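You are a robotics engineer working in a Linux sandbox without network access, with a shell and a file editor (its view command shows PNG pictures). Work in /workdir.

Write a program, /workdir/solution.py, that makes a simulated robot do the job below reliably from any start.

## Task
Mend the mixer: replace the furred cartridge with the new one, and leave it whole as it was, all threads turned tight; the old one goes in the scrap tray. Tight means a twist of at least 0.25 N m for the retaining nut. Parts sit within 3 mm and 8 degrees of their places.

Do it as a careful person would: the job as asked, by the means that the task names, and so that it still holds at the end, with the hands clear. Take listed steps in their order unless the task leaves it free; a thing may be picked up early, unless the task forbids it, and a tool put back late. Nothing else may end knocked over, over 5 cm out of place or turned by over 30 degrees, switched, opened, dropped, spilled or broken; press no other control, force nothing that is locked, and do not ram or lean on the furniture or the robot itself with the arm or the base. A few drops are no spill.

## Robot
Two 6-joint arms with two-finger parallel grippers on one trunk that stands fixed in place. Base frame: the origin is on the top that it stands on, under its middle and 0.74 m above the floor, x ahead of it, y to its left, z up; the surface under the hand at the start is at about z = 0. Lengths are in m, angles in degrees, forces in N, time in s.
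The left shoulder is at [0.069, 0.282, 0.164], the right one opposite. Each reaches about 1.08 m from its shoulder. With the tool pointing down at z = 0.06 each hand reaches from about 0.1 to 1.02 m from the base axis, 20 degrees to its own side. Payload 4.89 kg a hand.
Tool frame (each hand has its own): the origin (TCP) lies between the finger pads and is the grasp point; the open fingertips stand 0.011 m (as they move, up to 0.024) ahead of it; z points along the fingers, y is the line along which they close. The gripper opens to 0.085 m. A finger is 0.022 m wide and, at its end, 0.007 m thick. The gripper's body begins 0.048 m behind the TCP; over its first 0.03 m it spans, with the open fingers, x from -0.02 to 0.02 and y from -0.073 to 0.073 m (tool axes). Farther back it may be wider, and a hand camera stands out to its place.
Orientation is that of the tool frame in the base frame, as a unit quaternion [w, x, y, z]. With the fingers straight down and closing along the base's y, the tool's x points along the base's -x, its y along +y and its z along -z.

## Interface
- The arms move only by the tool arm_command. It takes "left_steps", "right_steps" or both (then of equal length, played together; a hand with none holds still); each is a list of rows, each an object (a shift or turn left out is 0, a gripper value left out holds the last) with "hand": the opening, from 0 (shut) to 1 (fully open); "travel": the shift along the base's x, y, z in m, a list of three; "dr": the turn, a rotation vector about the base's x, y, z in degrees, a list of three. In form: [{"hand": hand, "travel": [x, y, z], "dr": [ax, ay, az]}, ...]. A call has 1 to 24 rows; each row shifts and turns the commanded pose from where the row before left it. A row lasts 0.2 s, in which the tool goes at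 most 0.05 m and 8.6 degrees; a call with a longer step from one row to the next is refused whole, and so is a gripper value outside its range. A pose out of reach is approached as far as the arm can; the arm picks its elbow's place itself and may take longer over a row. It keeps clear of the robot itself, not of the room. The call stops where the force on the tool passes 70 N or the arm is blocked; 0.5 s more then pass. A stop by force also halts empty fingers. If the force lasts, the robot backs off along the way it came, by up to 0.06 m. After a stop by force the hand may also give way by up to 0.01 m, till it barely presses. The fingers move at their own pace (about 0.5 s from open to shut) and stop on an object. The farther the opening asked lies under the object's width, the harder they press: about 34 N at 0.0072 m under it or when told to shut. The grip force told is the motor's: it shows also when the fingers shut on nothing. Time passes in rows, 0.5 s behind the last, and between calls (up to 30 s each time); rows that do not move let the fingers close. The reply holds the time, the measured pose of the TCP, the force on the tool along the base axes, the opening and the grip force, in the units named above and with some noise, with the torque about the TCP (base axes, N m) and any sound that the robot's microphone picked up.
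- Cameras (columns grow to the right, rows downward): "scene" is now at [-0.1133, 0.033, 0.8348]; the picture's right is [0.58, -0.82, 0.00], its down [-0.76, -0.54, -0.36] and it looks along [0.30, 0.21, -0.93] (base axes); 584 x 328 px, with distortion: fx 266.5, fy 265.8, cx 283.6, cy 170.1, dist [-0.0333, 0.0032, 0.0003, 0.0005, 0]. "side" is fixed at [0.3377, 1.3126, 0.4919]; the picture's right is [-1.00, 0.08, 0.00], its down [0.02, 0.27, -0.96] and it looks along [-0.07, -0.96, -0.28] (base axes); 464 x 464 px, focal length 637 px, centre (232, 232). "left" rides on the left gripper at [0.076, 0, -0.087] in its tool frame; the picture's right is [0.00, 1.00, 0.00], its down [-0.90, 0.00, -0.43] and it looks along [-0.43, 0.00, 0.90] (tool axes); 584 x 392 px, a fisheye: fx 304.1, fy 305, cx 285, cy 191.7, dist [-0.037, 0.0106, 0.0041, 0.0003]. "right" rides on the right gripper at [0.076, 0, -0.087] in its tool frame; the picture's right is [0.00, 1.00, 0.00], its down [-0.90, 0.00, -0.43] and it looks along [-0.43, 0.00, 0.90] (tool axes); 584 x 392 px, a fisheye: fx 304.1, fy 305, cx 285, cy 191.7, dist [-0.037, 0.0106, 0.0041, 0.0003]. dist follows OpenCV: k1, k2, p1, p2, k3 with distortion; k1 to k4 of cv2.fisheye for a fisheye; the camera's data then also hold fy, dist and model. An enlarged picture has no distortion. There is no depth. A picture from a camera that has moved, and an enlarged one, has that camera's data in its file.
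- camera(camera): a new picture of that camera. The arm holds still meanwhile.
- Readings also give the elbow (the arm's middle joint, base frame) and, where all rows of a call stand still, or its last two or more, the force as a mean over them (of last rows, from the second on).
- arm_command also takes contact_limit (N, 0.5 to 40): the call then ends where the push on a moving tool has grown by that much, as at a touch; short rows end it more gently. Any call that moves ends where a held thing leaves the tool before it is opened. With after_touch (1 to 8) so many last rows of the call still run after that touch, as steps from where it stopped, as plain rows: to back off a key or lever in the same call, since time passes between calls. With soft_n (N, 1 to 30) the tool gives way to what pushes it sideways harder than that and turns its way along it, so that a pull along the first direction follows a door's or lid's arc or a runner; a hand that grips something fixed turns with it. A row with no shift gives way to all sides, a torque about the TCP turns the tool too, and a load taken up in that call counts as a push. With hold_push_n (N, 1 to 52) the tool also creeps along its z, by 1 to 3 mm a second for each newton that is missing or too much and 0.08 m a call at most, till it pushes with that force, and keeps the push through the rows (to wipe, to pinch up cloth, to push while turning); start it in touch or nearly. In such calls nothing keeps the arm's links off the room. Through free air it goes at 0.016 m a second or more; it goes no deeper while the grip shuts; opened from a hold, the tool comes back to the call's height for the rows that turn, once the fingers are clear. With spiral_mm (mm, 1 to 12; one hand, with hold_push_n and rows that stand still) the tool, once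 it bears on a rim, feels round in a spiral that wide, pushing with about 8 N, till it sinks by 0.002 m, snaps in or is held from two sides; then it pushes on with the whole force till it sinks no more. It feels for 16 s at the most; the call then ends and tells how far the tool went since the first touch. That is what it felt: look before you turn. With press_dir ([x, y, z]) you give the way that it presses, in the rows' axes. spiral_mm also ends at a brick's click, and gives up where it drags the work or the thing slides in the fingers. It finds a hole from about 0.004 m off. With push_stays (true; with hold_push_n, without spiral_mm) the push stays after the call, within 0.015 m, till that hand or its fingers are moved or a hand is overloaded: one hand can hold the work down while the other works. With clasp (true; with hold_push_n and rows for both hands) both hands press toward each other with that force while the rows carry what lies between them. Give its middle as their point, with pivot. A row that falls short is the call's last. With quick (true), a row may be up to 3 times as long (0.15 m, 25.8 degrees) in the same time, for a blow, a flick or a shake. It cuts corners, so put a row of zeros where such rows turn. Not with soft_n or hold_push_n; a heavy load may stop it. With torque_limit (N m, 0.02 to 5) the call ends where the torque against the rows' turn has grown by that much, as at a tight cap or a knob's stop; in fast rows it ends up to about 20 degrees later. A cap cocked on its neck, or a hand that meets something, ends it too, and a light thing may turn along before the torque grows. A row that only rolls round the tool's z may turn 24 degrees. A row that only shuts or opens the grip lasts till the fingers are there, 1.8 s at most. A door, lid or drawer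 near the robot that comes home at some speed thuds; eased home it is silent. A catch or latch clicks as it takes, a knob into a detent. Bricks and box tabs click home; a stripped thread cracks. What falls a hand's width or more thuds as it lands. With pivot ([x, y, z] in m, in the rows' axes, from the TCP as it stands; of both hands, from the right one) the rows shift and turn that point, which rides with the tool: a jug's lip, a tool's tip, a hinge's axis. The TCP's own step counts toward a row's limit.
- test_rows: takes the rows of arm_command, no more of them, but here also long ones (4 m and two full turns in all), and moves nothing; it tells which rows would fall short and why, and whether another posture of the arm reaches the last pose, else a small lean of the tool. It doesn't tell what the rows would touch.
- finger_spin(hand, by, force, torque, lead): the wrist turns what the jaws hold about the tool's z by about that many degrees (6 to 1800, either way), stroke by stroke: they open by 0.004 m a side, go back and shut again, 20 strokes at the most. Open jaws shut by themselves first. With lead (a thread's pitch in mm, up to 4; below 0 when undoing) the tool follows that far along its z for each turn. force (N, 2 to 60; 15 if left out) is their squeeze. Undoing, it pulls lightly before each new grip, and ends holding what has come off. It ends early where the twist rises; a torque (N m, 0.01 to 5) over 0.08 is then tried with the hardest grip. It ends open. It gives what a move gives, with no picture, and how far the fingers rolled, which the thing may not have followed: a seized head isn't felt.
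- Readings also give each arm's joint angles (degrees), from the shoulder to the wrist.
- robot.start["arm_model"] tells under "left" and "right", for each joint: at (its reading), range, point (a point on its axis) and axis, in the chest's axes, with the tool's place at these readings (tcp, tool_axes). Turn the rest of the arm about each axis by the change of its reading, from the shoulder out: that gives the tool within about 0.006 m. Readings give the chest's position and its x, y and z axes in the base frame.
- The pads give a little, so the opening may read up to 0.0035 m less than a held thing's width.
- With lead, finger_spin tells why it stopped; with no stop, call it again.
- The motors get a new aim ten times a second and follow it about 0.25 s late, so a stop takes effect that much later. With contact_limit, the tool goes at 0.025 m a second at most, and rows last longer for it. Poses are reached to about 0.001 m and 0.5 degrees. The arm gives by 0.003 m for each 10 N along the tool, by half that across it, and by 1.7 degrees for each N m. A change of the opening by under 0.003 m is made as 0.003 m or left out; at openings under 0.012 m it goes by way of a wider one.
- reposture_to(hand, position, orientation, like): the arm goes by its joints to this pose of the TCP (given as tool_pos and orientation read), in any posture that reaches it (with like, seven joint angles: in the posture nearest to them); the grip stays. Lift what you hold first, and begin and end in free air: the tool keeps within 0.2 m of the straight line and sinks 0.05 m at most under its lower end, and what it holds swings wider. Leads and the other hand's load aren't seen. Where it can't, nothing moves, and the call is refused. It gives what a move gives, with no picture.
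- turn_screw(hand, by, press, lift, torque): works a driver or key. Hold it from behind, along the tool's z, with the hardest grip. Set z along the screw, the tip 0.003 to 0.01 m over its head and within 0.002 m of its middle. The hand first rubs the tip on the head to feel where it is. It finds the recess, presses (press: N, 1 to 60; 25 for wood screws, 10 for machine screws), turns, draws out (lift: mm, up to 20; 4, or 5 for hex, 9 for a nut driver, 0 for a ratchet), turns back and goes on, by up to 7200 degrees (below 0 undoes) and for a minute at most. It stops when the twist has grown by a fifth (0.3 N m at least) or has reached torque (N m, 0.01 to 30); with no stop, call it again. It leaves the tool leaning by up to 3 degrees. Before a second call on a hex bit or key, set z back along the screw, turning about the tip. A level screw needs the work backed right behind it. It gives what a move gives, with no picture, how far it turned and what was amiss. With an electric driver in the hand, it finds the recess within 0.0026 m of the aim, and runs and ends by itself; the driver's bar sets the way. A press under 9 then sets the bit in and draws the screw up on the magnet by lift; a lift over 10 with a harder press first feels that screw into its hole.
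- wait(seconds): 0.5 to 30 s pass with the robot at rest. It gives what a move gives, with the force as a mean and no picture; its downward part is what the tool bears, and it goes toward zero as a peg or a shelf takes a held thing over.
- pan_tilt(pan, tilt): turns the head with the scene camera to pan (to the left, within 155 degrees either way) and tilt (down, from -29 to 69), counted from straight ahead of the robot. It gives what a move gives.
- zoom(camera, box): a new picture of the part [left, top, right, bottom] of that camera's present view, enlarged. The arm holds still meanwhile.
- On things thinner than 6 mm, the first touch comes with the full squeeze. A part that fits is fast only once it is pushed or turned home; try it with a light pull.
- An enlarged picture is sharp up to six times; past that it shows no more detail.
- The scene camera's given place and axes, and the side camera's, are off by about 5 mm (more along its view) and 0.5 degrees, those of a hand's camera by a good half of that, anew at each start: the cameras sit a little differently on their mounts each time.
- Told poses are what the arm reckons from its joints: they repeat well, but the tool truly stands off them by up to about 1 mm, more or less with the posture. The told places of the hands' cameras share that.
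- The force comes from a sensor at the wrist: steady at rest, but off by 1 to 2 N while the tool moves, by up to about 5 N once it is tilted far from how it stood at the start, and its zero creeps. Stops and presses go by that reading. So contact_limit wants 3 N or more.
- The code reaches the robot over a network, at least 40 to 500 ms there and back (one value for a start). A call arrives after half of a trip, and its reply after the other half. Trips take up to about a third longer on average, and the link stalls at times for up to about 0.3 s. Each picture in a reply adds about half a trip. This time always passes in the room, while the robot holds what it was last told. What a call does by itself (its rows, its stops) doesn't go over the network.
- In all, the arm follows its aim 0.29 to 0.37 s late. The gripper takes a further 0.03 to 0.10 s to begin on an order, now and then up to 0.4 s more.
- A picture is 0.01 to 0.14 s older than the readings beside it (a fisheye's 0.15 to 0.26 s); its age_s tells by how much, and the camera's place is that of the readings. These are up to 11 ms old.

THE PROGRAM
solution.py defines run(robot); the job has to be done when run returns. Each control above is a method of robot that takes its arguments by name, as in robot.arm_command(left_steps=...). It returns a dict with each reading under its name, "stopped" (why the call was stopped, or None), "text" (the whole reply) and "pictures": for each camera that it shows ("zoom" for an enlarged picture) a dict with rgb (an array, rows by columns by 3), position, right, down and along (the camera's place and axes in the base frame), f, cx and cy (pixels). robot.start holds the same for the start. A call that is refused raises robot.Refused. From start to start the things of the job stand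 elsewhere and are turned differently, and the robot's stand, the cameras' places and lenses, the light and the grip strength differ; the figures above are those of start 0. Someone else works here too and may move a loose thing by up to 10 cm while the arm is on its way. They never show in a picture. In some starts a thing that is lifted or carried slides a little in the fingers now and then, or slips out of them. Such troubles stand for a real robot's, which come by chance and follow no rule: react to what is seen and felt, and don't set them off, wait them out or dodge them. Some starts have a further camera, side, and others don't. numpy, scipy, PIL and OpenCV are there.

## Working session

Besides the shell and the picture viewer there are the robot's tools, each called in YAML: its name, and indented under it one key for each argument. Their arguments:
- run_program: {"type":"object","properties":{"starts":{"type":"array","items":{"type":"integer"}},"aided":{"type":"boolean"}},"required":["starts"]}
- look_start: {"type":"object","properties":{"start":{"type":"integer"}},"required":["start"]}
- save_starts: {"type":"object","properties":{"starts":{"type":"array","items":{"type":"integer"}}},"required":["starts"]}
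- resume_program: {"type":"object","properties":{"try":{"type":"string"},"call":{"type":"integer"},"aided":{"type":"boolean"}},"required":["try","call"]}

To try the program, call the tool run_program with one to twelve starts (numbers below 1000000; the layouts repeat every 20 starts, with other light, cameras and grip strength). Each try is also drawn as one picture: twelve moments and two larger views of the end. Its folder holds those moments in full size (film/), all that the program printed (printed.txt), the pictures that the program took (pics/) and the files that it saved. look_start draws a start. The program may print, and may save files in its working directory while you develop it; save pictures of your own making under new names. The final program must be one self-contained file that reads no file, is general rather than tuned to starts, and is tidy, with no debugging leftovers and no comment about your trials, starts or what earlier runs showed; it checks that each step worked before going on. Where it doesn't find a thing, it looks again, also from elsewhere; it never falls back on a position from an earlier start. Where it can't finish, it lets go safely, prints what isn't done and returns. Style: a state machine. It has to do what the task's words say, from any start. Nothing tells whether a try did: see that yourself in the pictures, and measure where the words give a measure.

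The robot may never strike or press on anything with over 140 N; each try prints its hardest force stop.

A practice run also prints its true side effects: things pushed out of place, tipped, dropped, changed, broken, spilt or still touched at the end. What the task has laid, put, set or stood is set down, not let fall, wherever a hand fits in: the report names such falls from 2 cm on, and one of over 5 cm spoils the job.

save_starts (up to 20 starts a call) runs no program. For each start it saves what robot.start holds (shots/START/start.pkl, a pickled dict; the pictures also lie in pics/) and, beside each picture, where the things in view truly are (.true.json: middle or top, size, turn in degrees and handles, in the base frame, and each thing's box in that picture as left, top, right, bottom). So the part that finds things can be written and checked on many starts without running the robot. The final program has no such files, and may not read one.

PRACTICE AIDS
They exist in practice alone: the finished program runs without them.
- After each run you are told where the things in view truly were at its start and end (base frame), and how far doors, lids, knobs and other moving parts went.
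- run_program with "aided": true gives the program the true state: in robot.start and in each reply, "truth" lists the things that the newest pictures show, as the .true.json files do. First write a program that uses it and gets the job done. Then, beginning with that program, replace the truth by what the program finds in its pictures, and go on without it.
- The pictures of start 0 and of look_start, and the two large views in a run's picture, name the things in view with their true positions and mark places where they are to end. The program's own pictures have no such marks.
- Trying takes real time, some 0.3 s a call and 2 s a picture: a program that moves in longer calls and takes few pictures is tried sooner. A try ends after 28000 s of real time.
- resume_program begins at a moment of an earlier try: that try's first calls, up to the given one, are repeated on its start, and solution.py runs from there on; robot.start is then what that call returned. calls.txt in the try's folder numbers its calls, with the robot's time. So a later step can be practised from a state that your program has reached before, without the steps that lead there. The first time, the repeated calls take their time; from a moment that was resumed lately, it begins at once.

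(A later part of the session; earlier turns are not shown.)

View /workdir/runs/051_start114/film.png

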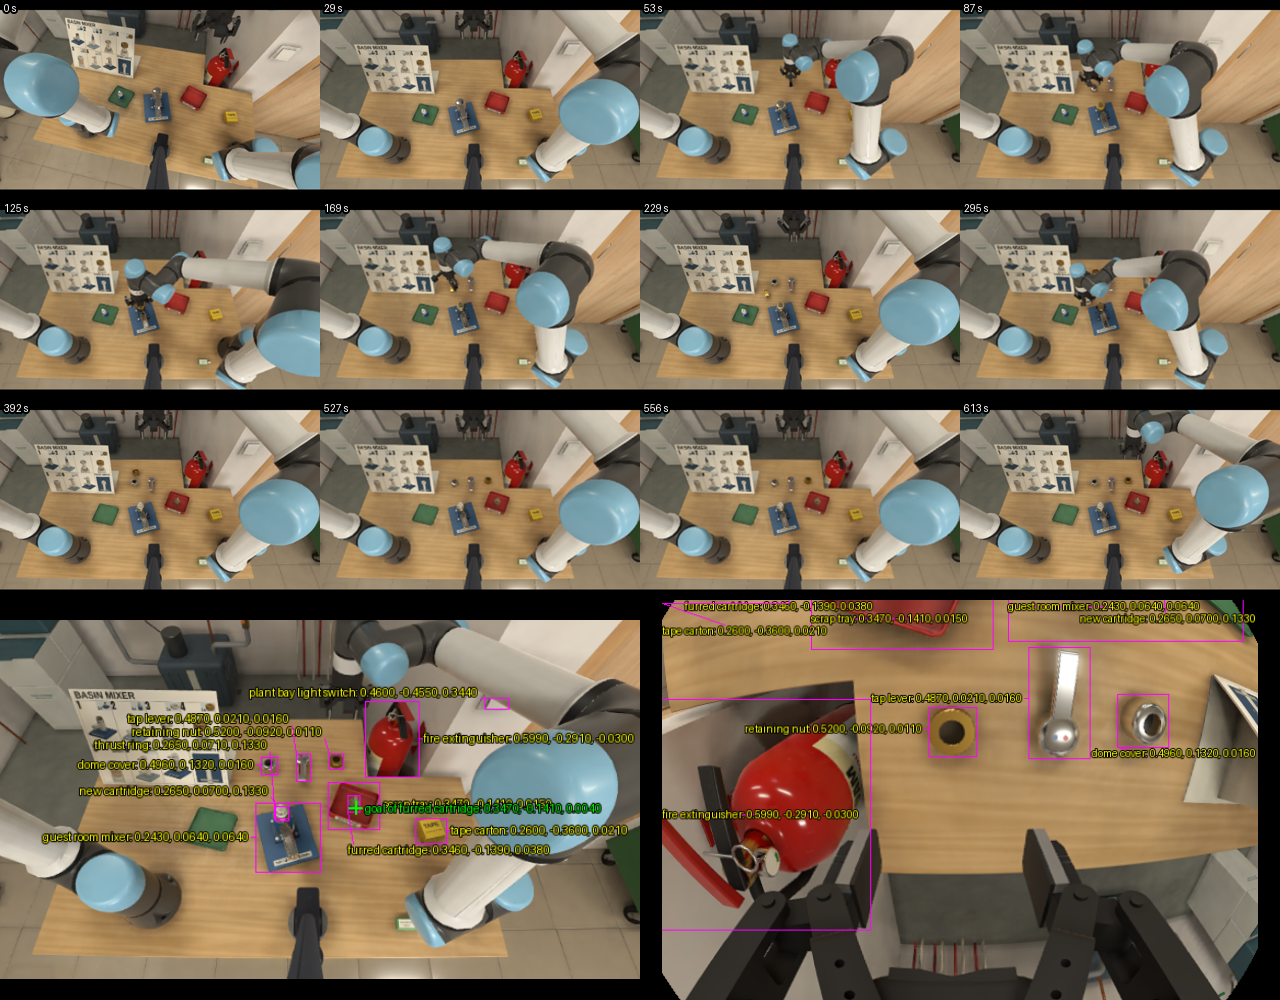

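```bash
cd /workdir && ls runs/051_start114 runs/051_start114/pics | head -120; tail -130 runs/051_start114/calls.txt | cut -c1-220
```

```text
runs/051_start114:
calls.txt
film
film.png
pics
printed.txt
solution.py

runs/051_start114/pics:
000_left.json
000_left.png
000_right.json
000_right.png
000_scene.json
000_scene.png
000_side.json
000_side.png
009_scene.json
009_scene.png
010_zoom.json
010_zoom.png
012_zoom.json
012_zoom.png
016_zoom.json
016_zoom.png
019_zoom.json
019_zoom.png
024_scene.json
024_scene.png
025_zoom.json
025_zoom.png
027_zoom.json
027_zoom.png
028_zoom.json
028_zoom.png
045_zoom.json
045_zoom.png
052_zoom.json
052_zoom.png
053_zoom.json
053_zoom.png
067_zoom.json
067_zoom.png
075_zoom.json
075_zoom.png
076_zoom.json
076_zoom.png
115_scene.json
115_scene.png
116_zoom.json
116_zoom.png
119_zoom.json
119_zoom.png
122_zoom.json
122_zoom.png
126_zoom.json
126_zoom.png
131_zoom.json
131_zoom.png
136_zoom.json
136_zoom.png
140_zoom.json
140_zoom.png
150_scene.json
150_scene.png
151_zoom.json
151_zoom.png
154_zoom.json
154_zoom.png
157_zoom.json
157_zoom.png
167_zoom.json
167_zoom.png
175_zoom.json
175_zoom.png
176_zoom.json
176_zoom.png
184_zoom.json
184_zoom.png
191_zoom.json
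191_zoom.png
193_zoom.json
193_zoom.png
194_zoom.json
194_zoom.png
204_zoom.json
204_zoom.png
209_zoom.json
209_zoom.png
217_zoom.json
217_zoom.png
220_zoom.json
220_zoom.png
228_zoom.json
228_zoom.png
229_zoom.json
229_zoom.png
235_zoom.json
235_zoom.png
236_zoom.json
236_zoom.png
239_zoom.json
239_zoom.png
247_zoom.json
247_zoom.png
248_zoom.json
248_zoom.png
254_zoom.json
254_zoom.png
255_zoom.json
255_zoom.png
259_zoom.json
259_zoom.png
262_scene.json
262_scene.png
263_zoom.json
263_zoom.png
266_zoom.json
266_zoom.png
269_zoom.json
195 353.7 s arm_command
196 357.5 s arm_command
197 358.6 s arm_command
198 359.8 s arm_command
199 361.2 s arm_command
200 361.3 s zoom
201 361.7 s zoom
202 362.0 s test_rows
203 364.2 s arm_command
204 364.3 s zoom
205 364.6 s test_rows
206 366.4 s arm_command
207 369.0 s arm_command
208 370.2 s arm_command
209 372.1 s arm_command
210 374.7 s arm_command
211 374.9 s zoom
212 375.2 s zoom
213 376.5 s arm_command
214 381.2 s arm_command
215 382.3 s arm_command
216 383.5 s arm_command
217 384.9 s arm_command
218 385.0 s zoom
219 385.3 s zoom
220 385.6 s test_rows
221 388.5 s arm_command
222 388.6 s zoom
223 391.1 s arm_command
224 392.2 s pan_tilt
225 392.3 s camera
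226 392.5 s zoom
227 392.9 s test_rows
228 395.7 s arm_command
229 395.8 s zoom
230 396.0 s test_rows
231 400.0 s arm_command
232 400.1 s zoom
233 412.4 s test_rows
234 416.3 s arm_command
235 419.1 s arm_command
236 420.2 s arm_command
237 425.0 s arm_command
238 427.9 s arm_command
239 432.2 s arm_command
240 432.4 s zoom
241 435.8 s arm_command
242 442.3 s arm_command
243 443.4 s arm_command
244 447.8 s arm_command
245 449.0 s arm_command
246 451.8 s arm_command
247 453.0 s arm_command
248 454.2 s arm_command
249 458.7 s arm_command
250 462.1 s arm_command
251 462.2 s test_rows
252 465.4 s arm_command
253 467.2 s arm_command
254 470.4 s arm_command
255 471.6 s arm_command
256 472.6 s arm_command
257 473.7 s arm_command
258 476.3 s arm_command
259 482.1 s arm_command
260 485.9 s arm_command
261 486.1 s test_rows
262 489.5 s arm_command
263 489.6 s zoom
264 489.9 s test_rows
265 491.1 s arm_command
266 493.8 s arm_command
267 494.8 s arm_command
268 497.4 s arm_command
269 498.5 s pan_tilt
270 498.6 s camera
271 498.8 s zoom
272 499.2 s test_rows
273 501.8 s arm_command
274 501.9 s zoom
275 502.1 s test_rows
276 505.5 s arm_command
277 505.6 s zoom
278 517.3 s test_rows
279 520.7 s arm_command
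280 523.2 s arm_command
281 524.2 s arm_command
282 526.8 s arm_command
283 527.9 s pan_tilt
284 528.0 s camera
285 528.2 s zoom
286 528.6 s test_rows
287 531.2 s arm_command
288 531.3 s zoom
289 531.5 s test_rows
290 534.9 s arm_command
291 535.1 s zoom
292 546.1 s test_rows
293 549.3 s arm_command
294 552.8 s arm_command
295 553.8 s arm_command
296 556.4 s arm_command
297 557.6 s pan_tilt
298 557.7 s camera
299 557.9 s zoom
300 558.2 s test_rows
301 560.8 s arm_command
302 560.9 s zoom
303 561.1 s test_rows
304 564.5 s arm_command
305 564.6 s zoom
306 575.6 s test_rows
307 578.8 s arm_command
308 581.5 s arm_command
309 582.5 s arm_command
310 585.1 s arm_command
311 586.2 s pan_tilt
312 586.3 s camera
313 586.5 s zoom
314 586.8 s test_rows
315 589.4 s arm_command
316 589.5 s zoom
317 589.7 s test_rows
318 593.1 s arm_command
319 593.3 s zoom
320 603.8 s test_rows
321 607.0 s arm_command
322 610.6 s arm_command
323 611.5 s arm_command
324 613.1 s arm_command
```

```bash
cd /workdir && wc src/*.py && cat src/f_job.py
```

```text
   91   337  2472 src/a_geom.py
  279  1863 13481 src/b_shapes.py
  281  1909 14985 src/c_vision.py
  219  1153 10036 src/d_arm.py
   57   382  3253 src/dev.py
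   98   722  5681 src/e_bench.py
  662  3799 34132 src/f_job.py
 1687 10165 84040 total
# ----------------------------------------------------------------------------- the job

OVER_MIXER = 0.235          # the height from which the hand looks at the mixer
STANDOFF = 0.065            # how far back from a grasp it looks at a part
HOVER = 0.031               # how high a part is brought to where it is put down
PITCH = 0.0015              # of the nut's thread
NUT_TURN = 1090             # from tight to free
TIGHT = 0.35                # N m, as the mean of four readings
ATTEMPTS = 8                # troubles with one part before the job is given up
AWAY, NEAR = 140, 10        # bearings of the left hand from its shoulder
MEETING = frame((0.40, 0.15, 0.42), 70) @ turned((0, 90, 0))    # where a part changes hands


class Job:
    """The state machine.  The right hand does the work; the left helps to turn a fallen part upright."""

    def __init__(self, robot):
        self.robot, self.left, self.right = robot, Arm(robot, "left"), Arm(robot, "right")
        self.bench = Bench([self.left.base, self.right.base])
        self.steps = ([(part, "off") for part in (LEVER, DOME, NUT, RING, OLD)]
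                      + [(part, "on") for part in (NEW, RING, NUT, DOME, LEVER)])
        self.parked = self.surveyed = self.calibrated = False
        self.pan, self.head_error = 0, np.eye(4)    # where the head looks, and how far its camera is off
        self.nut_open = 0                           # by how many degrees the nut is undone
        self.troubles = Counter()                   # how many there have been with each part
        self.lost_at = self.found = None            # where a part went missing, and its pose when found

    @property
    def part(self):
        return self.steps[0][0] if self.steps else OLD

    @property
    def dismantling(self):
        return self.steps[0][1] == "off"

    # ---- ways

    def travel(self, arm, goal, opening=None, rest=0):
        """Goes to the goal in an arch over what stands in the way."""
        things, arch = [CLUTTER, *self.bench.obstacles()], []
        poses = arm.way(arm.pose, goal, pace=0.01)
        for k, pose in enumerate(poses if len(poses) > 2 else []):
            points = np.vstack([arm.hull(pose, arm.opening), arm.hull(pose, opening or arm.opening)])
            lift = max(0.0, shortfall(points, things, 0.022, 0.012))
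            while len(arch) > 1 and ((arch[-1][1] - arch[-2][1]) * (k - arch[-1][0])
                                     <= (lift - arch[-1][1]) * (arch[-1][0] - arch[-2][0])):
                arch.pop()
            arch.append((k, lift))
        arm.move(*[raised(poses[k], lift) for k, lift in arch if lift > 0], goal, opening=opening, rest=rest)

    def swing_left(self, bearing):
        """Brings the left hand round its shoulder, high above the table."""
        left = self.left
        x, y = left.pose[:2, 3] - left.base
        poses = [downward([*left.base + 0.5 * frame(yaw=yaw)[:2, 0], 0.45], 0)
                 for yaw in np.linspace(np.degrees(np.arctan2(y, x)), bearing, 6)]
        poses = [downward(pose[:3, 3], left.heading(pose) + 180) for pose in poses]
        self.travel(left, poses[0])
        left.move(*poses[1:])

    def choose(self, arm, options, purpose):
        """The cheapest of these options that leaves the hand room and is in reach."""
        things = self.bench.obstacles()
        options = sorted((option for option in options if option.pose[2, 2] < -0.75), key=lambda option: option.cost)
        roomy = (option for margin in (0.008, 0.004, 0.001) for option in options
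                 if arm.spans(option.pose) and shortfall(arm.hull(option.pose, option.opening), things, margin) < 0)
        refused = []
        for option in roomy:
            if len(refused) > 30:
                break
            if (any(alike(option.pose, pose, 0.015, 12) for pose in refused)
                    or any(alike(option.pose, pose, 0.07, 12) for pose in arm.barred)):
                continue
            if arm.reaches(backed(option.pose, STANDOFF), raised(option.pose, -0.02)):
                return option
            refused.append(option.pose)
            LOG('  unreachable', option.pose[:3, 3], round(yaw_of(option.pose)))  # dev
        raise Cramped(f"the hand finds no way to {purpose}")

    def choose_grasp(self, part, pose, grasps):
        """How the right hand is to take the part at that pose, with one of these grasps."""
        options = []
        for grasp in grasps:
            fitting, turns = grasp is part.grasp, range(-180, 180, 15)
            if part is LEVER:
                turns = (0, 15, -15, 30, -30, 180) if fitting else (0,)
            for turn in turns:
                goal = pose @ frame(yaw=turn) @ grasp.pose
                awkward = abs(turn) / 400 if fitting else 2 + goal[2, 2] + abs(wrapped(yaw_of(goal) - 180)) / 900
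                options.append(Option(grasp.cost + awkward, goal, grasp.width + LEEWAY, grasp))
        return self.choose(self.right, options, f"take the {part.name}")

    def choose_spot(self, arm):
        """The pose in which to put down what the arm holds."""
        part, options = arm.load, []
        if part is OLD:
            spots, leans, rolls = self.bench.scrap_spots(), (0, 90, -90), (0, 15, -15)
        else:
            spots, leans, rolls = self.bench.spots(part), (0, 28, -28) if arm.held[2, 2] > -0.75 else (0,), (0,)
        for yaw, roll, lean in corners(range(0, 360, 45), rolls, leans):
            goal = part.resting(tilted(yaw, roll, lean), (0, 0, 0.005)) @ inv(arm.held)
            awkward = abs(wrapped(yaw_of(goal) - 180)) / 400 + abs(roll) / 40
            options += [Option(cost + awkward, frame(place) @ goal, arm.opening + LEEWAY) for cost, place in spots]
        return raised(self.choose(arm, options, f"put the {part.name} down").pose @ arm.held, -0.005)

    # ---- looks

    def overview(self):
        """A picture of the whole table from the head."""
        self.travel(self.right, downward((0.45, 0, 0.42), 180))
        self.robot.pan_tilt(pan=self.pan, tilt=62)
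        lens = self.robot.camera(camera="scene")["pictures"]["scene"]
        table = View(lens, camera_pose(lens)).pixels(corners((0.05, 0.75), (-0.44, 0.58), (0,)))
        picture = zoom(self.robot, "scene", lens, table)
        return View(picture, self.head_error @ camera_pose(picture))

    def see_mixer(self, turn=0.0):
        """Goes over the mixer and takes its pose anew."""
        arm, bench = self.right, self.bench
        for reach in (0.018, 0.006):
            self.travel(arm, bench.mixer @ downward((0, 0, OVER_MIXER), turn), None if arm.load else arm.STROKE, rest=2)
            blinds = placed(arm.load.bulk, arm.pose @ arm.held) if arm.load else []
            view = arm.look(apply(bench.mixer, np.vstack([PLATE_BOX, (0, 0, STEM_TOP)])), blinds)
            pose, quality = best(fit([view], PLATE, bench.mixer, (8, 8, 0.3, FIXED, FIXED, 4), far)
                                 for far in (0.005, reach))
            TAG(view, 'mixer', pose=pose); d = inv(bench.mixer) @ pose; LOG('  mixer', round(quality, 2), (d[:3, 3] * 1000).round(2), round(yaw_of(d), 2))  # dev
            if quality < 0.6:
                break
            shift = norm((pose - bench.mixer)[:2, 3])
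            bench.mixer = raised(pose, bench.mixer[2, 3] - pose[2, 3])
            if shift < 0.004:
                return
        raise Moved("the mixer is not where it was")

    def see_seated(self, part):
        """How far the topmost part of the mixer stands over its seat."""
        self.see_mixer()
        seat = self.bench.seat(part)
        self.bench.mounted.remove(part)
        view = self.right.look(apply(seat, grown(part.box, 0.012)), self.bench.solids())
        pose, quality = best(fit([view], part.shape, raised(seat, rise), (0.3, 0.3, 3, 0.5, 0.5, part.swivel), 0.003)
                             for rise in (0, part.play))
        TAG(view, 'seated ' + part.name, pose=pose, seat=seat); d = inv(seat) @ pose; LOG('  seated', round(quality, 2), (d[:3, 3] * 1000).round(2), rotation_between(np.eye(4), d).round(1))  # dev
        if quality < 0.4:
            raise Trouble(f"the {part.name} is not seen on the mixer")
        self.bench.mounted.append(part)
        return pose[2, 3] - seat[2, 3]

    def see_held(self):
        """Takes the pose of the part in the right hand anew; tells whether it could."""
        arm = self.right
        part = arm.load
        shape = {NEW: LUGGED, LEVER: HUB}.get(part, part.shape) if arm.grasp is part.grasp else part.shape
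        view = arm.look(apply(arm.pose @ arm.held, grown(part.box, 0.012)))
        tool, spread = view.pose @ inv(arm.mount), (2.5, 2, 2.5, 2, 3, part.swivel)
        fits = [fit([view], shape, tool @ arm.held, spread, 0.002)]
        if fits[0][1] < 0.9:
            slides = [nudge((x, 0, z, 0, pitch, 0)) for x, z, pitch in corners((-4, 0, 4), (-6, -2, 2, 6), (-7, 0, 7))]
            fits += [fit([view], shape, tool @ slide @ arm.held, spread, 0.003) for slide in slides]
            fits += [fit([view], shape, pose, spread, 0.0015) for pose, _, _ in ranked(fits)[:4]]
        pose, quality = best(fits)
        TAG(view, 'held ' + part.name, pose=pose, guess=tool @ arm.held); d = inv(tool @ arm.held) @ pose; LOG('  held', round(quality, 2), (d[:3, 3] * 1000).round(2), rotation_between(np.eye(4), d).round(1))  # dev
        if quality > 0.5:
            arm.held = inv(tool) @ pose
        return quality > 0.5

    def look_down_on(self, part, pose, margin):
        """A picture of a standing part from where the hand would set out to take it."""
        arm = self.right
        goal = self.choose_grasp(part, pose, [part.grasp, *part.pinches]).pose
        self.bench.places[part] = pose
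        self.travel(arm, backed(goal, STANDOFF), arm.STROKE, rest=2)
        del self.bench.places[part]
        return arm.look(apply(pose, grown(part.outline, margin + 0.01)))

    def see_standing(self, part, pose):
        """The pose of a loose part that was left at about that pose."""
        half = 0.06 if part is NEW else 0.02
        view = self.look_down_on(part, pose, half)
        turns = range(0, 360, 10) if part is LEVER else (0, 30, 60) if part.swivel > 1 else (0,)
        pose, quality = find(view, part.shape, [pose @ frame(yaw=turn) for turn in turns], half,
                             (2, 2, FIXED, FIXED, FIXED, 2 * part.swivel))
        TAG(view, 'loose ' + part.name, pose=pose); LOG('  loose', round(quality, 2), (pose[:3, 3] * 1000).round(1), round(yaw_of(pose), 1))  # dev
        if quality < 0.55:
            raise Trouble(f"the {part.name} is not where it was")
        return pose

    def see_lug(self, pose):
        """The pose of the standing new cartridge, turned to its lug."""
        spread = (2, 2, FIXED, FIXED, FIXED, 6)
        for turn in (0, 120, -120):
            view = self.look_down_on(NEW, frame(pose[:3, 3], yaw_of(self.right.pose) + turn), 0.015)
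            lugged = find_lug(view, fit([view], NEW.shape, pose, spread, 0.003)[0])
            TAG(view, 'lug', pose=lugged)  # dev
            if lugged is not None:
                lugged, quality, _ = fit([view], LUGGED, lugged, spread, 0.0015)
                LOG('  lug', round(quality, 2), (lugged[:3, 3] * 1000).round(1), round(yaw_of(lugged), 1))  # dev
                if quality > 0.6:
                    return lugged
        raise Trouble("the lug of the new cartridge does not show")

    def see_lost(self, part, place, floors):
        """Looks at a place from two sides; gives the part's likeliest pose there and how well it fits."""
        arm, solids, views = self.right, self.bench.solids(), []
        middle = np.r_[place, floors[0] + 0.015]
        poses = [(back + abs(pitch) / 300 + abs(yaw - 180) / 3000,
                  frame(middle) @ tilted(yaw, 0, pitch) @ downward((0, 0, back), 0))
                 for yaw in range(0, 360, 30) for pitch in (0, 20, -20, 38, -38) for back in (0.1, 0.14, 0.2)]
        for _ in range(2):
            eyes = [view.pose[:3, 3] - middle for view in views]
            options = []
            for cost, pose in poses:
                eye = (pose @ arm.mount)[:3, 3]
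                if all(np.dot(eye - middle, other) < 0.87 * norm(eye - middle) * norm(other) for other in eyes):
                    blind = hidden(middle + corners((-0.02, 0.02), (-0.02, 0.02), (0,)), eye, solids).mean()
                    options.append(Option(cost + blind, pose, arm.STROKE))
            self.travel(arm, self.choose(arm, options, "look there").pose, arm.STROKE, rest=2)
            reach = (-0.05 - part.extent, 0.05 + part.extent)
            views.append(arm.look(middle + corners(reach, reach, (0, 0.02)), solids))
            TAG(views[-1], 'lost ' + part.name, place=place, floors=floors, mixer=self.bench.mixer, mounted=[p.name for p in self.bench.mounted], places={p.name: q for p, q in self.bench.places.items()})  # dev
        pose, quality = locate(views, part, [np.r_[place, floor] for floor in floors], solids)
        LOG('  lost', place.round(3), round(floors[0], 3), round(quality, 2), (apply(pose, part.middle) * 1000).round(), 'lean', round(lean_of(pose)), 'yaw', round(yaw_of(pose)))  # dev
        mistaken = any(norm(apply(pose, part.middle) - apply(at, other.middle)) < 0.015
                       for other, at in self.bench.places.items())
        return pose, 0.0 if mistaken else quality

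    def see_scrap(self):
        """Goes over the scrap tray and takes its pose anew."""
        arm, bench = self.right, self.bench
        self.travel(arm, downward(bench.scrap[:3, 3] + (0.03, 0, 0.2), 180), rest=2)
        view = arm.look(apply(bench.scrap, corners((-0.15, 0.15), (-0.15, 0.15), (0,))))
        TAG(view, 'scrap')  # dev
        table = Map(view, TRAY_RIM)
        tray, score = table.rectangle(table.red, 0.13, 0.12)
        LOG('  scrap', round(score, 2), tray[:2, 3], bench.scrap[:2, 3])  # dev
        if score < 0.6:
            raise Moved("the scrap tray is not where it was")
        bench.scrap = tray

    # ---- handwork

    def take(self, arm, part, grasp, goal):
        """Feels its way to the goal and shuts the fingers on the part."""
        self.travel(arm, backed(goal, 0.045), grasp.width + LEEWAY)
        if arm.feel(goal, 8, 0.005):
            if norm((arm.pose - goal)[:3, 3]) > 0.003:
                arm.move(backed(goal, 0.045))
                raise Trouble(f"the fingers met something on their way to the {part.name}")
            arm.shift(0.004)
        arm.close(part, grasp)

    def lift(self, height):
        """Lifts the held part with care; lets it go if it is caught."""
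        arm = self.right
        if arm.feel(raised(arm.pose, height), 8, 0.002):
            arm.shift(min(arm.push, 0) / arm.STIFFNESS)
< truncated lines 265-360 >
...on from where things are."""
        bench, right, part = self.bench, self.right, self.part
        LOG('==', part.name, self.steps[0][1] if self.steps else 'end', right.reading['time'], 'call', self.robot.n)  # dev
        if right.load in bench.mounted:
            right.release()
        if self.left.load:
            return self.lay_down
        if not self.parked:
            return self.park
        if not self.surveyed:
            return self.survey
        if not self.calibrated:
            return self.calibrate
        if not self.steps:
            return self.finish
        if right.load:
            return self.hand_over if right.grasp.turns and part is not OLD else self.lay_down
        if part in bench.mounted:
            return self.unfasten if self.dismantling else self.fasten
        if part not in bench.places:
            return self.search
        if not self.dismantling:
            return self.pick_up
        self.steps.pop(0)
        return self.resume

    def park(self):
        """Takes the left arm out of the way."""
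        self.left.move(backed(self.left.pose, 0.04))
        self.swing_left(AWAY)
        self.parked = True
        return self.resume

    def survey(self):
        """Finds the mixer and the trays."""
        for pan in (0, 12, -12):
            self.pan = pan
            view = self.overview()
            TAG(view, 'survey')  # dev
            if self.bench.survey(view):
                self.surveyed = True
                return self.resume
        raise Trouble("the mixer and its trays are not all seen")

    def calibrate(self):
        """Finds how the cameras of the right hand and the head sit on their mounts, from three looks at the mixer."""
        arm, bench, views = self.right, self.bench, []
        self.travel(arm, bench.mixer @ downward((0, 0, 0.25), 0), rest=2)
        roll = arm.roll(arm.pose)
        whole = apply(bench.mixer, np.vstack([PLATE_BOX, corners((-0.03, 0.03), (-0.03, 0.03), (0.18,))]))
        for turn in (0, 72, -144) if abs(roll) < 95 else -np.sign(roll) * np.array([0, 72, 72]):
            if turn:
                arm.spin(turn)
                arm.play([{}])
            views.append(arm.look(whole))
            TAG(views[-1], 'cal')  # dev
        mixer, quality, change = fit(views, WHOLE_MIXER, bench.mixer, (15, 15, 0.1, 0.15, 0.15, 3), 0.018,
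                                     mount_spread=(3, 3, 5, 0.4, 0.4, 0.4))
        LOG('cal', round(quality, 2), (change[:3, 3] * 1000).round(1), rotation_between(np.eye(4), change).round(2), mixer[:3, 3], round(yaw_of(mixer), 1))  # dev
        arm.spin(roll - arm.roll(arm.pose))
        if quality < 0.7:
            raise Moved("the mixer is not where it was")
        arm.mount, self.head_error = arm.mount @ change, frame((mixer - bench.mixer)[:3, 3])
        self.calibrated, self.surveyed = True, False
        return self.resume

    def unfasten(self):
        """Takes the topmost part off the mixer."""
        arm, part = self.right, self.part
        if part is OLD:
            self.see_scrap()
        self.see_seated(part)
        if part is NUT:
            self.unscrew()
        else:
            self.take(arm, part, part.grasp, self.bench.seat(part) @ part.grasp.pose)
        if part in (LEVER, DOME):
            self.pull()
        self.lift(0.012)
        self.bench.mounted.remove(part)
        arm.rise_to(STEM_TOP + 0.008 + part.grasp.pose[2, 3])
        if part is NUT:
            arm.spin(30 - arm.roll(arm.pose))
        return self.carry_low if part is OLD else self.lay_down

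    def carry_low(self):
        """Brings the old cartridge down beside the scrap tray and in just over its rim."""
        arm = self.right
        spot = raised(self.choose_spot(arm), HOVER)
        beside = [frame(0.11 * frame(yaw=yaw)[:3, 0]) @ spot @ inv(arm.held) for yaw in range(0, 360, 20)]
        options = [Option(norm((pose - arm.pose)[:3, 3]), pose, arm.opening) for pose in beside]
        self.travel(arm, self.choose(arm, options, "come down beside the scrap tray").pose, rest=1)
        self.see_held()
        arm.move(raised(arm.pose, (spot @ inv(arm.held))[2, 3] - arm.height))
        arm.feel(spot @ inv(arm.held), 4, 0.005)
        return self.lay_down

    def lay_down(self):
        """Sets the held part down by feel."""
        arm = self.left if self.left.load else self.right
        part = arm.load
        spot = self.choose_spot(arm)
        self.travel(arm, raised(spot, HOVER) @ inv(arm.held), rest=1)
        if arm is self.right:
            self.see_held()
        if arm.feel(raised(spot, 0.008) @ inv(arm.held), 4, 0.005):
            self.bench.others.append(Prism(level(spot, 0), 0, 0, 0, 0.03, 0.04))
            raise Trouble(f"something lies where the {part.name} was to go")
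        if not arm.feel(raised(spot, -0.012) @ inv(arm.held), 4, 0.001):
            raise Trouble(f"the {part.name} does not reach the table")
        pose = arm.pose @ arm.held
        LOG('  laid', spot[:3, 3].round(3), ((pose - spot)[:3, 3] * 1000).round(1), round(yaw_of(arm.pose)))  # dev
        arm.release()
        floor = TRAY_FLOOR if part is OLD else 0
        self.bench.places[part] = level(pose, floor) if lean_of(pose) < 45 else raised(pose, (spot - pose)[2, 3])
        arm.move(backed(arm.pose, 0.045))
        return self.resume

    def pick_up(self):
        """Takes a standing part from the table."""
        arm, part = self.right, self.part
        pose = self.see_standing(part, self.bench.places.pop(part))
        if part is NEW:
            pose = self.see_lug(pose)
        choice = self.choose_grasp(part, pose, [part.grasp, *part.pinches])
        self.take(arm, part, choice.grasp, choice.pose)
        upright = choice.grasp is part.grasp
        if upright and part in (NEW, LEVER):
            arm.held = inv(choice.pose) @ pose
        self.lift(0.012)
        return self.put_on if upright else self.resume

    def put_on(self):
        """Lowers the held part onto its seat."""
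        arm, part = self.right, self.part
        self.see_mixer(yaw_of(arm.pose) - yaw_of(arm.pose @ arm.held))
        if not self.see_held():
            raise Trouble(f"the {part.name} is not seen in the fingers")
        goal = self.bench.seat(part) @ inv(arm.held)
        arm.move(raised(goal, (0.131 if part is NEW else STEM_TOP + 0.004) - part.seat), rest=1)
        for limit in (6, 8, 10, 12):
            arm.feel(raised(goal, -0.004), limit, 0.0025)
            LOG('  seat', ((arm.pose - goal)[:3, 3] * 1000).round(1), arm.push)  # dev
            if arm.height - goal[2, 3] < part.play:
                arm.release()
                self.bench.mounted.append(part)
                arm.rise_to(OVER_MIXER)
                return self.fasten
            arm.shift(0.002)
        self.lift(0.02)
        raise Trouble(f"the {part.name} does not go on")

    def fasten(self):
        """Presses or screws home the part that has been put on."""
        arm, part = self.right, self.part
        if part in (NUT, DOME, LEVER):
            self.see_seated(part)
        if part in (DOME, LEVER):
            self.press_home(part)
        if part is NUT:
            self.screw()
            arm.rise_to(OVER_MIXER)
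            arm.spin(arm.roll(self.bench.mixer @ NUT.grasp.pose) - arm.roll(arm.pose))
        return self.inspect

    def inspect(self):
        """Makes sure that the part sits home."""
        part = self.part
        if self.see_seated(part) > (0.004 if part is RING else 0.002):
            self.steps.insert(0, (part, "off"))
            raise Trouble(f"the {part.name} does not sit home")
        if part in (DOME, LEVER) and self.right.click == "pop":
            raise Trouble(f"the {part.name} has sprung loose")
        self.steps.pop(0)
        return self.resume

    def search(self):
        """Looks for a part that has slipped or been moved: where the table has changed, on the mixer, and around."""
        bench, part = self.bench, self.part
        view = self.overview()
        TAG(view, 'scene ' + part.name)  # dev
        changes = Map(view, 0.012).changes(bench.table, bench.solids())
        likely = [(place, bench.floors(place)) for place in changes]
        likely.append((bench.mixer[:2, 3], part.seat + np.array([0, 0.012, 0.025])))
        nearby = self.lost_at + corners((0, 0.07, -0.07), (0, 0.07, -0.07), (0,))[:, :2]
        around = [(place, bench.floors(place)) for place in nearby]
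        LOG('  changes', np.round(changes, 3).tolist(), 'lost at', self.lost_at)  # dev
        sightings = [(None, 0.8 * part.sure)]
        for place, floors in sorted(likely, key=lambda spot: norm(spot[0] - self.lost_at)) + around:
            with suppress(Cramped):
                sightings.append(self.see_lost(part, place, floors))
            self.found, quality = best(sightings)
            if quality > part.sure:
                break
        if self.found is None:
            raise Trouble(f"the {part.name} is not to be found")
        self.lost_at = apply(self.found, part.middle)[:2]
        return self.retrieve

    def retrieve(self):
        """Deals with the found part by how it lies."""
        bench, part, pose = self.bench, self.part, self.found
        if bench.on_seat(part, pose):
            bench.mounted.append(part)
        elif part is OLD and bench.in_scrap(part, pose):
            bench.places[part] = pose
        elif part is not OLD and lean_of(pose) < 8 and pose[2, 3] < PLATE_TOP + 0.004 and self.troubles[part] < 2:
            bench.places[part] = level(pose, min((0, TRAY_FLOOR, PLATE_TOP), key=lambda floor: abs(floor - pose[2, 3])))
        else:
            try:
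                choice = self.choose_grasp(part, pose, part.pinches)
            except Cramped:
                return self.drag
            LOG('  pinch', choice.grasp.pose[:3, 3], choice.grasp.pose[:3, 2], 'tool', choice.pose[:3, 2], round(yaw_of(choice.pose)))  # dev
            self.take(self.right, part, choice.grasp, choice.pose)
            self.lift(0.04)
        return self.resume

    def drag(self):
        """Draws a part that the fingers cannot get round into the open, with the fingertips on it."""
        arm, part, opening = self.right, self.part, 0.013
        middle = apply(self.found, (0, 0, min(part.height / 2, 0.015)))
        top = np.r_[middle[:2], apply(self.found, part.box)[:, 2].max()]
        options = [Option(abs(pitch) / 30 + abs(yaw - 180) / 400,
                          frame(top) @ tilted(yaw, 0, pitch) @ downward((0, 0, FINGERTIP), 0), opening)
                   for yaw in range(0, 360, 15) for pitch in FROM_ABOVE]
        goal = self.choose(arm, options, f"get at the {part.name}").pose
        way = self.bench.way_out(middle)
        LOG('  drag', top, way, goal[:3, 2], round(yaw_of(goal)))  # dev
        self.travel(arm, backed(goal, 0.02), opening)
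        if arm.feel(backed(goal, -0.035), 4, 0.003):
            arm.play(arm.rows([frame(way) @ arm.pose], 0.005), hold_push_n=5)
        arm.move(backed(arm.pose, 0.06))
        self.lost_at = middle[:2] + way[:2]
        raise Trouble(f"the {part.name} lay too close to something to be taken")

    def hand_over(self):
        """The left hand takes from its top a part that the right holds from below or from the side."""
        left, right, part = self.left, self.right, self.part
        options = []
        for roll in range(0, 360, 30):
            for turn in right.grasp.turns:
                pose = MEETING @ frame(yaw=roll)
                give, take = pose @ inv(right.held), pose @ frame(yaw=turn) @ part.grasp.pose
                if right.spans(give) and left.spans(take) and give[2, 2] < 0.3:
                    cameras = norm((give @ right.mount - take @ left.mount)[:3, 3])
                    awkward = (abs(right.roll(give)) + abs(left.roll(take))) / 400 + give[2, 2] - 5 * cameras
                    options.append((awkward - 0.2 * right.spans(backed(give, 0.07)), give, turn))
        if not options:
            raise Trouble(f"the hands find no way to turn the {part.name} over")
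        _, give, turn = min(options, key=lambda option: option[0])
        LOG('  give', give[:3, 2], round(right.roll(give)), turn)  # dev
        self.travel(right, downward(MEETING[:3, 3] - (0, 0.1, 0), 180))
        right.move(give, rest=2)
        self.see_held()
        self.parked = False
        self.swing_left(NEAR)
        take = right.pose @ right.held @ frame(yaw=turn) @ part.grasp.pose
        left.move(backed(take, 0.12))
        self.take(left, part, part.grasp, take)
        right.release()
        right.move(backed(right.pose, 0.08), downward((0.40, -0.22, 0.55), 180))
        left.move(downward(MEETING[:3, 3], 180))
        return self.lay_down

    def finish(self):
        """Makes sure that the old cartridge is still in the scrap tray, and takes the hand away."""
        bench = self.bench
        self.see_scrap()
        pose = bench.places[OLD]
        view = self.right.look(apply(pose, grown(OLD.box, 0.04)))
        pose, quality = find(view, OLD.shape, [pose], 0.03, (3, 3, 3, 4, 4, 10))
        TAG(view, 'finish', pose=pose); LOG('  finish', round(quality, 2), (pose[:3, 3] * 1000).round(1))  # dev
        if quality < 0.45 or not bench.in_scrap(OLD, pose):
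            del bench.places[OLD]
            self.steps.append((OLD, "off"))
            raise Trouble("the old cartridge is not seen in the scrap tray")
        self.right.rise_to(0.3)
        print("The mixer is mended.")

    def give_up(self):
        """Puts down what is held, takes the hands away and tells what is left to do."""
        for arm in (self.left, self.right):
            with suppress(Trouble, self.robot.Refused):
                if arm.load and arm.load not in self.bench.mounted:
                    self.lay_down()
            with suppress(Trouble, self.robot.Refused):
                if arm.load:
                    arm.feel(raised(arm.pose, -arm.height), 4, 0.004)
                    arm.release()
                arm.rise_to(OVER_MIXER)
        left = [f"take the {part.name} off" if way == "off" else f"put the {part.name} on" for part, way in self.steps]
        print("Not done:", ", ".join(left) or "the last look into the scrap tray")

    def run(self):
        state = self.resume
        while state:
            try:
                state = state()
            except (Trouble, self.robot.Refused, ValueError) as trouble:
                print(f"Trouble: {trouble}")
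                self.troubles[self.part] += 1
                self.surveyed &= not isinstance(trouble, Moved)
                if state not in (self.search, self.retrieve, self.drag):
                    self.lost_at = (self.right if self.parked else self.left).pose[:2, 3]
                state = self.resume if self.troubles[self.part] < ATTEMPTS else self.give_up
        LOG('end', self.right.reading['time'])  # dev


def run(robot):
    Job(robot).run()
```

```bash
cd /workdir && sed -n 262,365p src/f_job.py; cat src/d_arm.py
```

```text
        arm, start = self.right, self.right.height
        there, back = (row(turn=arm.pose[:3, 0] * rock) for rock in (0.8, -0.8))
        for lift in (0.003, 0.0015, 0.001, 0.001, 0.001, 0.001, 0.001, 0.001):
            arm.shift(lift)
            LOG('  pull', arm.push, round((arm.height - start) * 1000, 1), [arm.click])  # dev
            if arm.push < -20:
                arm.play([there, {}, back, back, {}, there, {}, {}])
                LOG('  rock', arm.push, round((arm.height - start) * 1000, 1), [arm.click])  # dev
            if arm.push > -10 and arm.height > start + 0.0015:
                return
        arm.shift(arm.push / arm.STIFFNESS)
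        raise Trouble(f"the {arm.load.name} does not come off")

    def press_home(self, part):
        """Presses a push fit straight down with the fingertips, giving way sideways, till it snaps."""
        arm = self.right
        top = self.bench.seat(part) @ downward((0, 0, part.height + FINGERTIP), 0)
        self.travel(arm, raised(top, 0.012), 0.031 if part is DOME else 0.013)
        arm.click, free = None, arm.force
        if not arm.feel(raised(top, -0.008), 5, 0.002):
            raise Trouble(f"the fingers do not meet the {part.name}")
        LOG('  touch', round((arm.height - top[2, 3]) * 1000, 1), arm.push)  # dev
        for _ in range(10):
            arm.shift(-0.003, (arm.force - free)[:2] / (2 * arm.STIFFNESS))
            if arm.push > 52 or arm.click == "snap":
                break
        LOG('  pressed', [arm.click], arm.push, round((arm.height - top[2, 3]) * 1000, 1), (arm.force - free)[:2])  # dev
        arm.shift(0.004 + max(arm.push, 0) / arm.STIFFNESS)

    def take_nut(self, roll):
        """Takes the nut anew, square on its axis, with the last joint at roll."""
        arm, again = self.right, self.right.load is NUT
        if again:
            arm.release()
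        arm.spin(roll - arm.roll(arm.pose))
        rise = PITCH * np.clip(self.nut_open, 0, NUT_TURN) / 360
        goal = self.bench.seat(NUT) @ frame((0, 0, rise), yaw_of(arm.pose) - yaw_of(self.bench.mixer)) @ NUT.grasp.pose
        if again:
            arm.move(goal, rest=1)
            arm.close(NUT, NUT.grasp)
        else:
            self.take(arm, NUT, NUT.grasp, goal)

    def turn_nut(self, angle, pace=24, **options):
        """Turns the held nut along its thread; tells whether it has got stiff."""
        arm, start = self.right, self.right.roll(self.right.pose)
        stiff = arm.spin(angle, PITCH, pace, **options)
        self.nut_open += arm.roll(arm.pose) - start
        return stiff

    def unscrew(self):
        """Undoes the nut stroke by stroke till it follows a light pull."""
        arm = self.right
        self.take_nut(-150)
        for stroke in range(8):
            if self.nut_open > NUT_TURN - 200:
                arm.shift(0.0025)
                if arm.push > -4:
                    self.nut_open = NUT_TURN
                    return
                arm.shift(-0.0025)
            if stroke:
                self.take_nut(-150)
            else:
                self.turn_nut(24, 8)
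            self.turn_nut(138 - arm.roll(arm.pose))
        raise Trouble("the nut does not come off")

    def screw(self):
        """Runs the nut down stroke by stroke, and tightens it in short steps."""
        arm = self.right
        for _ in range(7):
            self.take_nut(138)
            brisk = np.clip(self.nut_open - 60, 0, 288)
            stiff = brisk > 0 and self.turn_nut(-brisk, torque_limit=0.25)
            if not stiff and brisk < 280:
                stiff = self.turn_nut(brisk - 288, 6, torque_limit=0.2)
            LOG('  screwed', round(self.nut_open), stiff, arm.twist, arm.push)  # dev
            twists = []
            while stiff and len(twists) < 8:
                arm.play([row(turn=(0, 0, -3))])
                twists.append(arm.twist)
                if sum(twists[-4:]) / 4 > TIGHT:
                    LOG('  tight', round(sum(twists[-4:]) / 4, 2), twists)  # dev
                    return arm.release()
        raise Trouble("the nut does not get tight")

    # ---- states: each returns the next

    def resume(self):
        """Goes on from where things are."""
        bench, right, part = self.bench, self.right, self.part
        LOG('==', part.name, self.steps[0][1] if self.steps else 'end', right.reading['time'], 'call', self.robot.n)  # dev
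        if right.load in bench.mounted:
            right.release()
        if self.left.load:
            return self.lay_down
        if not self.parked:
            return self.park
        if not self.surveyed:
            return self.survey
        if not self.calibrated:
            return self.calibrate
        if not self.steps:
# ----------------------------------------------------------------------------- moving

class Trouble(Exception):
    """A step did not work out."""


class Moved(Trouble):
    """The mixer or a tray is not where it was."""


class Cramped(Trouble):
    """The hand has no room or reach for it."""


# A pose that the tool might take, with how awkward that is, the opening there and the grasp if it is one.
Option = namedtuple("Option", "cost pose opening grasp", defaults=[None])


def row(shift=(0, 0, 0), turn=(0, 0, 0)):
    return {"travel": [float(v) for v in shift], "dr": [float(v) for v in turn]}


def zoom(robot, camera, lens, pixels):
    size = np.array(lens["rgb"].shape[1::-1])
    low = np.clip(pixels.min(0), 0, size - 40)
    high = np.clip(pixels.max(0), low + 40, size)
    return robot.zoom(camera=camera, box=[float(v) for v in (*low, *high)])["pictures"]["zoom"]


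def hand_points(opening):
    """Points on the fingers, their links, the gripper's body, the camera and the stem, in the tool's frame."""
    half, across = opening / 2, np.linspace(-1, 1, 3)
    return np.vstack([corners(0.011 * across, (-half - 0.008, -half, half, half + 0.008), (FINGERTIP, 0)),
                      corners(0.018 * across, (-half - 0.035, -half - 0.02, half + 0.02, half + 0.035), (-0.012,)),
                      corners(0.022 * across, np.linspace(-0.075, 0.075, 7), (-0.045,)),
                      corners((0.055, 0.08, 0.105), 0.03 * across, (-0.062,)),
                      corners(0.04 * across, 0.04 * across, (-0.078, -0.13, -0.19))])


class Arm:
    """One arm and the part that it holds (load), with how it took it (grasp) and the part's pose in the tool (held).

    click is the last sound of a push fit: a snap as it takes, a pop as it lets go.
    barred lists the poses that the arm has failed to get to.
    """
    STROKE = 0.085                                           # the gripper's widest opening
    STIFFNESS = 3300.0                                       # N to the metre along the tool
    WRIST_BACK, WRIST_IN, WRIST_SIDE = 0.242, 0.1, 0.133     # from the TCP to the forearm's end

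    def __init__(self, robot, side):
        self.robot, self.side, self.outward = robot, side, 1 if side == "left" else -1
        self.reading, self.barred = robot.start, []
        self.load = self.grasp = self.held = self.click = None
        self.base = np.array(robot.start["arm_model"][side]["point"][0][:2])
        self.shoulder = np.r_[self.base, robot.start["chest position"][2]]
        self.lens = robot.start["pictures"][side]
        self.mount = self.told_mount = inv(self.pose) @ camera_pose(self.lens)

    @property
    def pose(self):
        w, x, y, z = self.reading[self.side + "_orientation"]
        return frame(self.reading[self.side + "_tool_pos"], rotation=Rotation.from_quat([x, y, z, w]).as_matrix())

    @property
    def height(self):
        return self.reading[self.side + "_tool_pos"][2]

    @property
    def force(self):
        return np.array(self.reading[self.side + "_force"])

    @property
    def push(self):
        """The upward force on the tool."""
        return self.force[2]

    @property
    def twist(self):
        return self.reading[self.side + "_moment"][2]

    @property
    def opening(self):
        return self.reading[self.side + "_gripper_width"]

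    # ---- geometry

    def heading(self, pose):
        """The yaw of the arm's plane with the tool at that pose."""
        x, y = backed(pose, self.WRIST_BACK)[:2, 3] - self.base
        return np.degrees(np.arctan2(y, x) + self.outward * np.arcsin(min(1.0, self.WRIST_SIDE / np.hypot(x, y))))

    def wrist(self, pose):
        """A frame at the tool's root: x leads to the next joint, y from there to the forearm's end."""
        across = frame(yaw=self.heading(pose))[:3, 1]
        inward = np.cross(across, pose[:3, 2])
        axes = np.array([inward / norm(inward), self.outward * across, (0, 0, 1)]).T
        return frame(backed(pose, self.WRIST_BACK)[:3, 3], rotation=axes)

    def roll(self, pose):
        """How far the last joint is from the middle of its range."""
        inward = self.wrist(pose)[:3, 0]
        return np.degrees(np.arctan2(inward @ pose[:3, 1], inward @ pose[:3, 0]))

    def hull(self, pose, opening):
        """Points on the hand, on its load and under the wrist."""
        load = apply(self.held, self.load.outline) if self.load else np.empty((0, 3))
        return np.vstack([apply(pose, hand_points(opening)), apply(pose, load),
                          apply(self.wrist(pose), corners((0.06, 0.1, 0.14), (0, 0.06, 0.12, 0.18), (-0.042,)))])

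    def spans(self, pose):
        """Whether the pose is within the lengths of the links and the range of the last joint."""
        wrist = self.wrist(pose)
        return (norm(apply(wrist, (self.WRIST_IN, self.WRIST_SIDE, 0)) - self.shoulder) < 0.795
                and norm(wrist[:2, 3] - self.base) > 0.21 and abs(self.roll(pose)) < 165)

    def reaches(self, *goals):
        """Whether the arm can go through the goals."""
        rows = self.rows(goals, pace=0.1, swing=45)
        return "fall short" not in self.robot.test_rows(**{self.side + "_steps": rows})["text"]

    def way(self, start, goal, pace=0.048, swing=8.3):
        """Poses a row apart from start to goal, turning the way that the last joint can."""
        ends = []
        for pose in (start, goal):
            about = self.heading(pose) + 180 + self.roll(pose)
            yaw = about + wrapped(yaw_of(pose) - about)
            ends.append(np.r_[pose[:3, 3], rotation_between(downward((0, 0, 0), yaw), pose), yaw])
        change = ends[1] - ends[0]
        count = int(np.ceil(max(norm(change[:3]) / pace, (norm(change[3:6]) + abs(change[6])) / swing, 1e-6)))
        return [frame(at[:3]) @ turned(at[3:6]) @ downward((0, 0, 0), at[6]) for at in np.linspace(*ends, count + 1)]

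    def rows(self, goals, pace=0.048, swing=8.3):
        poses = [self.pose]
        for goal in goals:
            poses += self.way(poses[-1], goal, pace, swing)[1:]
        return [row(b[:3, 3] - a[:3, 3], rotation_between(a, b)) for a, b in zip(poses, poses[1:])]

    # ---- motion

    def play(self, rows, **options):
        """Plays the rows; tells whether a touch or a twist has ended them."""
        for first in range(0, len(rows), 24):
            self.reading = self.robot.arm_command(**{self.side + "_steps": rows[first:first + 24]}, **options)
            stopped = self.reading["stopped"]
            for heard in re.findall("heard: (.*)", self.reading["text"]):
                self.click = [self.click, *re.findall("snap|pop", heard)][-1]
            if self.load and (self.opening < self.grasp.width - 3 * MM or "left the tool" in (stopped or "")):
                name = self.load.name
                self.release()
                raise Trouble(f"the {name} has slipped from the fingers")
            if stopped:
                return True
        return False

    def move(self, *goals, opening=None, rest=0):
        """Goes through free air."""
        for way in (goals, goals[-1:]):
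            rows = self.rows(way) + [{}] * rest
            if opening is not None:
                rows[0] = dict(rows[0], hand=self.share(opening))
            if self.play(rows):
                raise Trouble(f"the {self.side} arm was stopped: {self.reading['stopped']}")
            if alike(self.pose, goals[-1], 0.004, 2.5):
                return
            LOG('  short', ((self.pose - goals[-1])[:3, 3] * 1000).round(1), rotation_between(goals[-1], self.pose).round(1))  # dev
        self.barred.append(goals[-1])
        raise Cramped(f"the {self.side} arm fell short")

    def rise_to(self, height):
        if self.height < height:
            self.move(raised(self.pose, height - self.height))

    def feel(self, goal, limit, pace):
        """Goes toward the goal till it touches something; tells whether it did."""
        return self.play(self.rows([goal], pace), contact_limit=limit)

    def shift(self, height, aside=(0, 0)):
        """Goes up or down a little, whatever holds it, and settles."""
        self.play([row(np.r_[aside, height] / 2)] * 2 + [{}] * 2)

    def spin(self, angle, lead=0.0, pace=24, **options):
        """Turns about the upright, rising by lead for each turn; tells whether a twist has ended it."""
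        count = int(np.ceil(max(abs(angle) / pace, 1e-6)))
        return self.play([row((0, 0, lead * angle / 360 / count), (0, 0, angle / count))] * count + [{}], **options)

    # ---- fingers

    def share(self, opening):
        return float(np.clip(opening / self.STROKE, 0, 1))

    def grip(self, opening):
        self.play([{"hand": self.share(opening)}])

    def close(self, part, grasp):
        self.grip(grasp.width - part.squeeze)
        if abs(self.opening - grasp.width) > 2.5 * MM:
            self.release()
            raise Trouble(f"the fingers have missed the {part.name}")
        self.load, self.grasp, self.held = part, grasp, inv(grasp.pose)

    def release(self):
        self.load = None
        self.grip(self.opening + LEEWAY)

    # ---- camera

    def look(self, points, blinds=()):
        """An enlarged picture of those points from the hand's camera."""
        local = apply(inv(self.pose @ self.mount), points)
        aside = np.maximum(norm(local[:, :2], axis=1, keepdims=True), 1e-9)
        pixels = self.lens["f"] * np.arctan2(aside, local[:, 2:]) * local[:, :2] / aside
        picture = zoom(self.robot, self.side, self.lens, pixels + (self.lens["cx"], self.lens["cy"]))
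        tool = frame(self.pose[:3, 3], rotation=(camera_pose(picture) @ inv(self.told_mount))[:3, :3])
        half = self.opening / 2
        fingers = [block(-0.0125, 0.0125, y, y + 0.012, -0.03, 0.026) for y in (half + 0.0003, -half - 0.0123)]
        links = [block(-0.022, 0.022, y, y + 0.04, -0.08, -0.005) for y in (half + 0.0003, -half - 0.0403)]
        return View(picture, tool @ self.mount, [*blinds, *placed(fingers + links, tool)])
```

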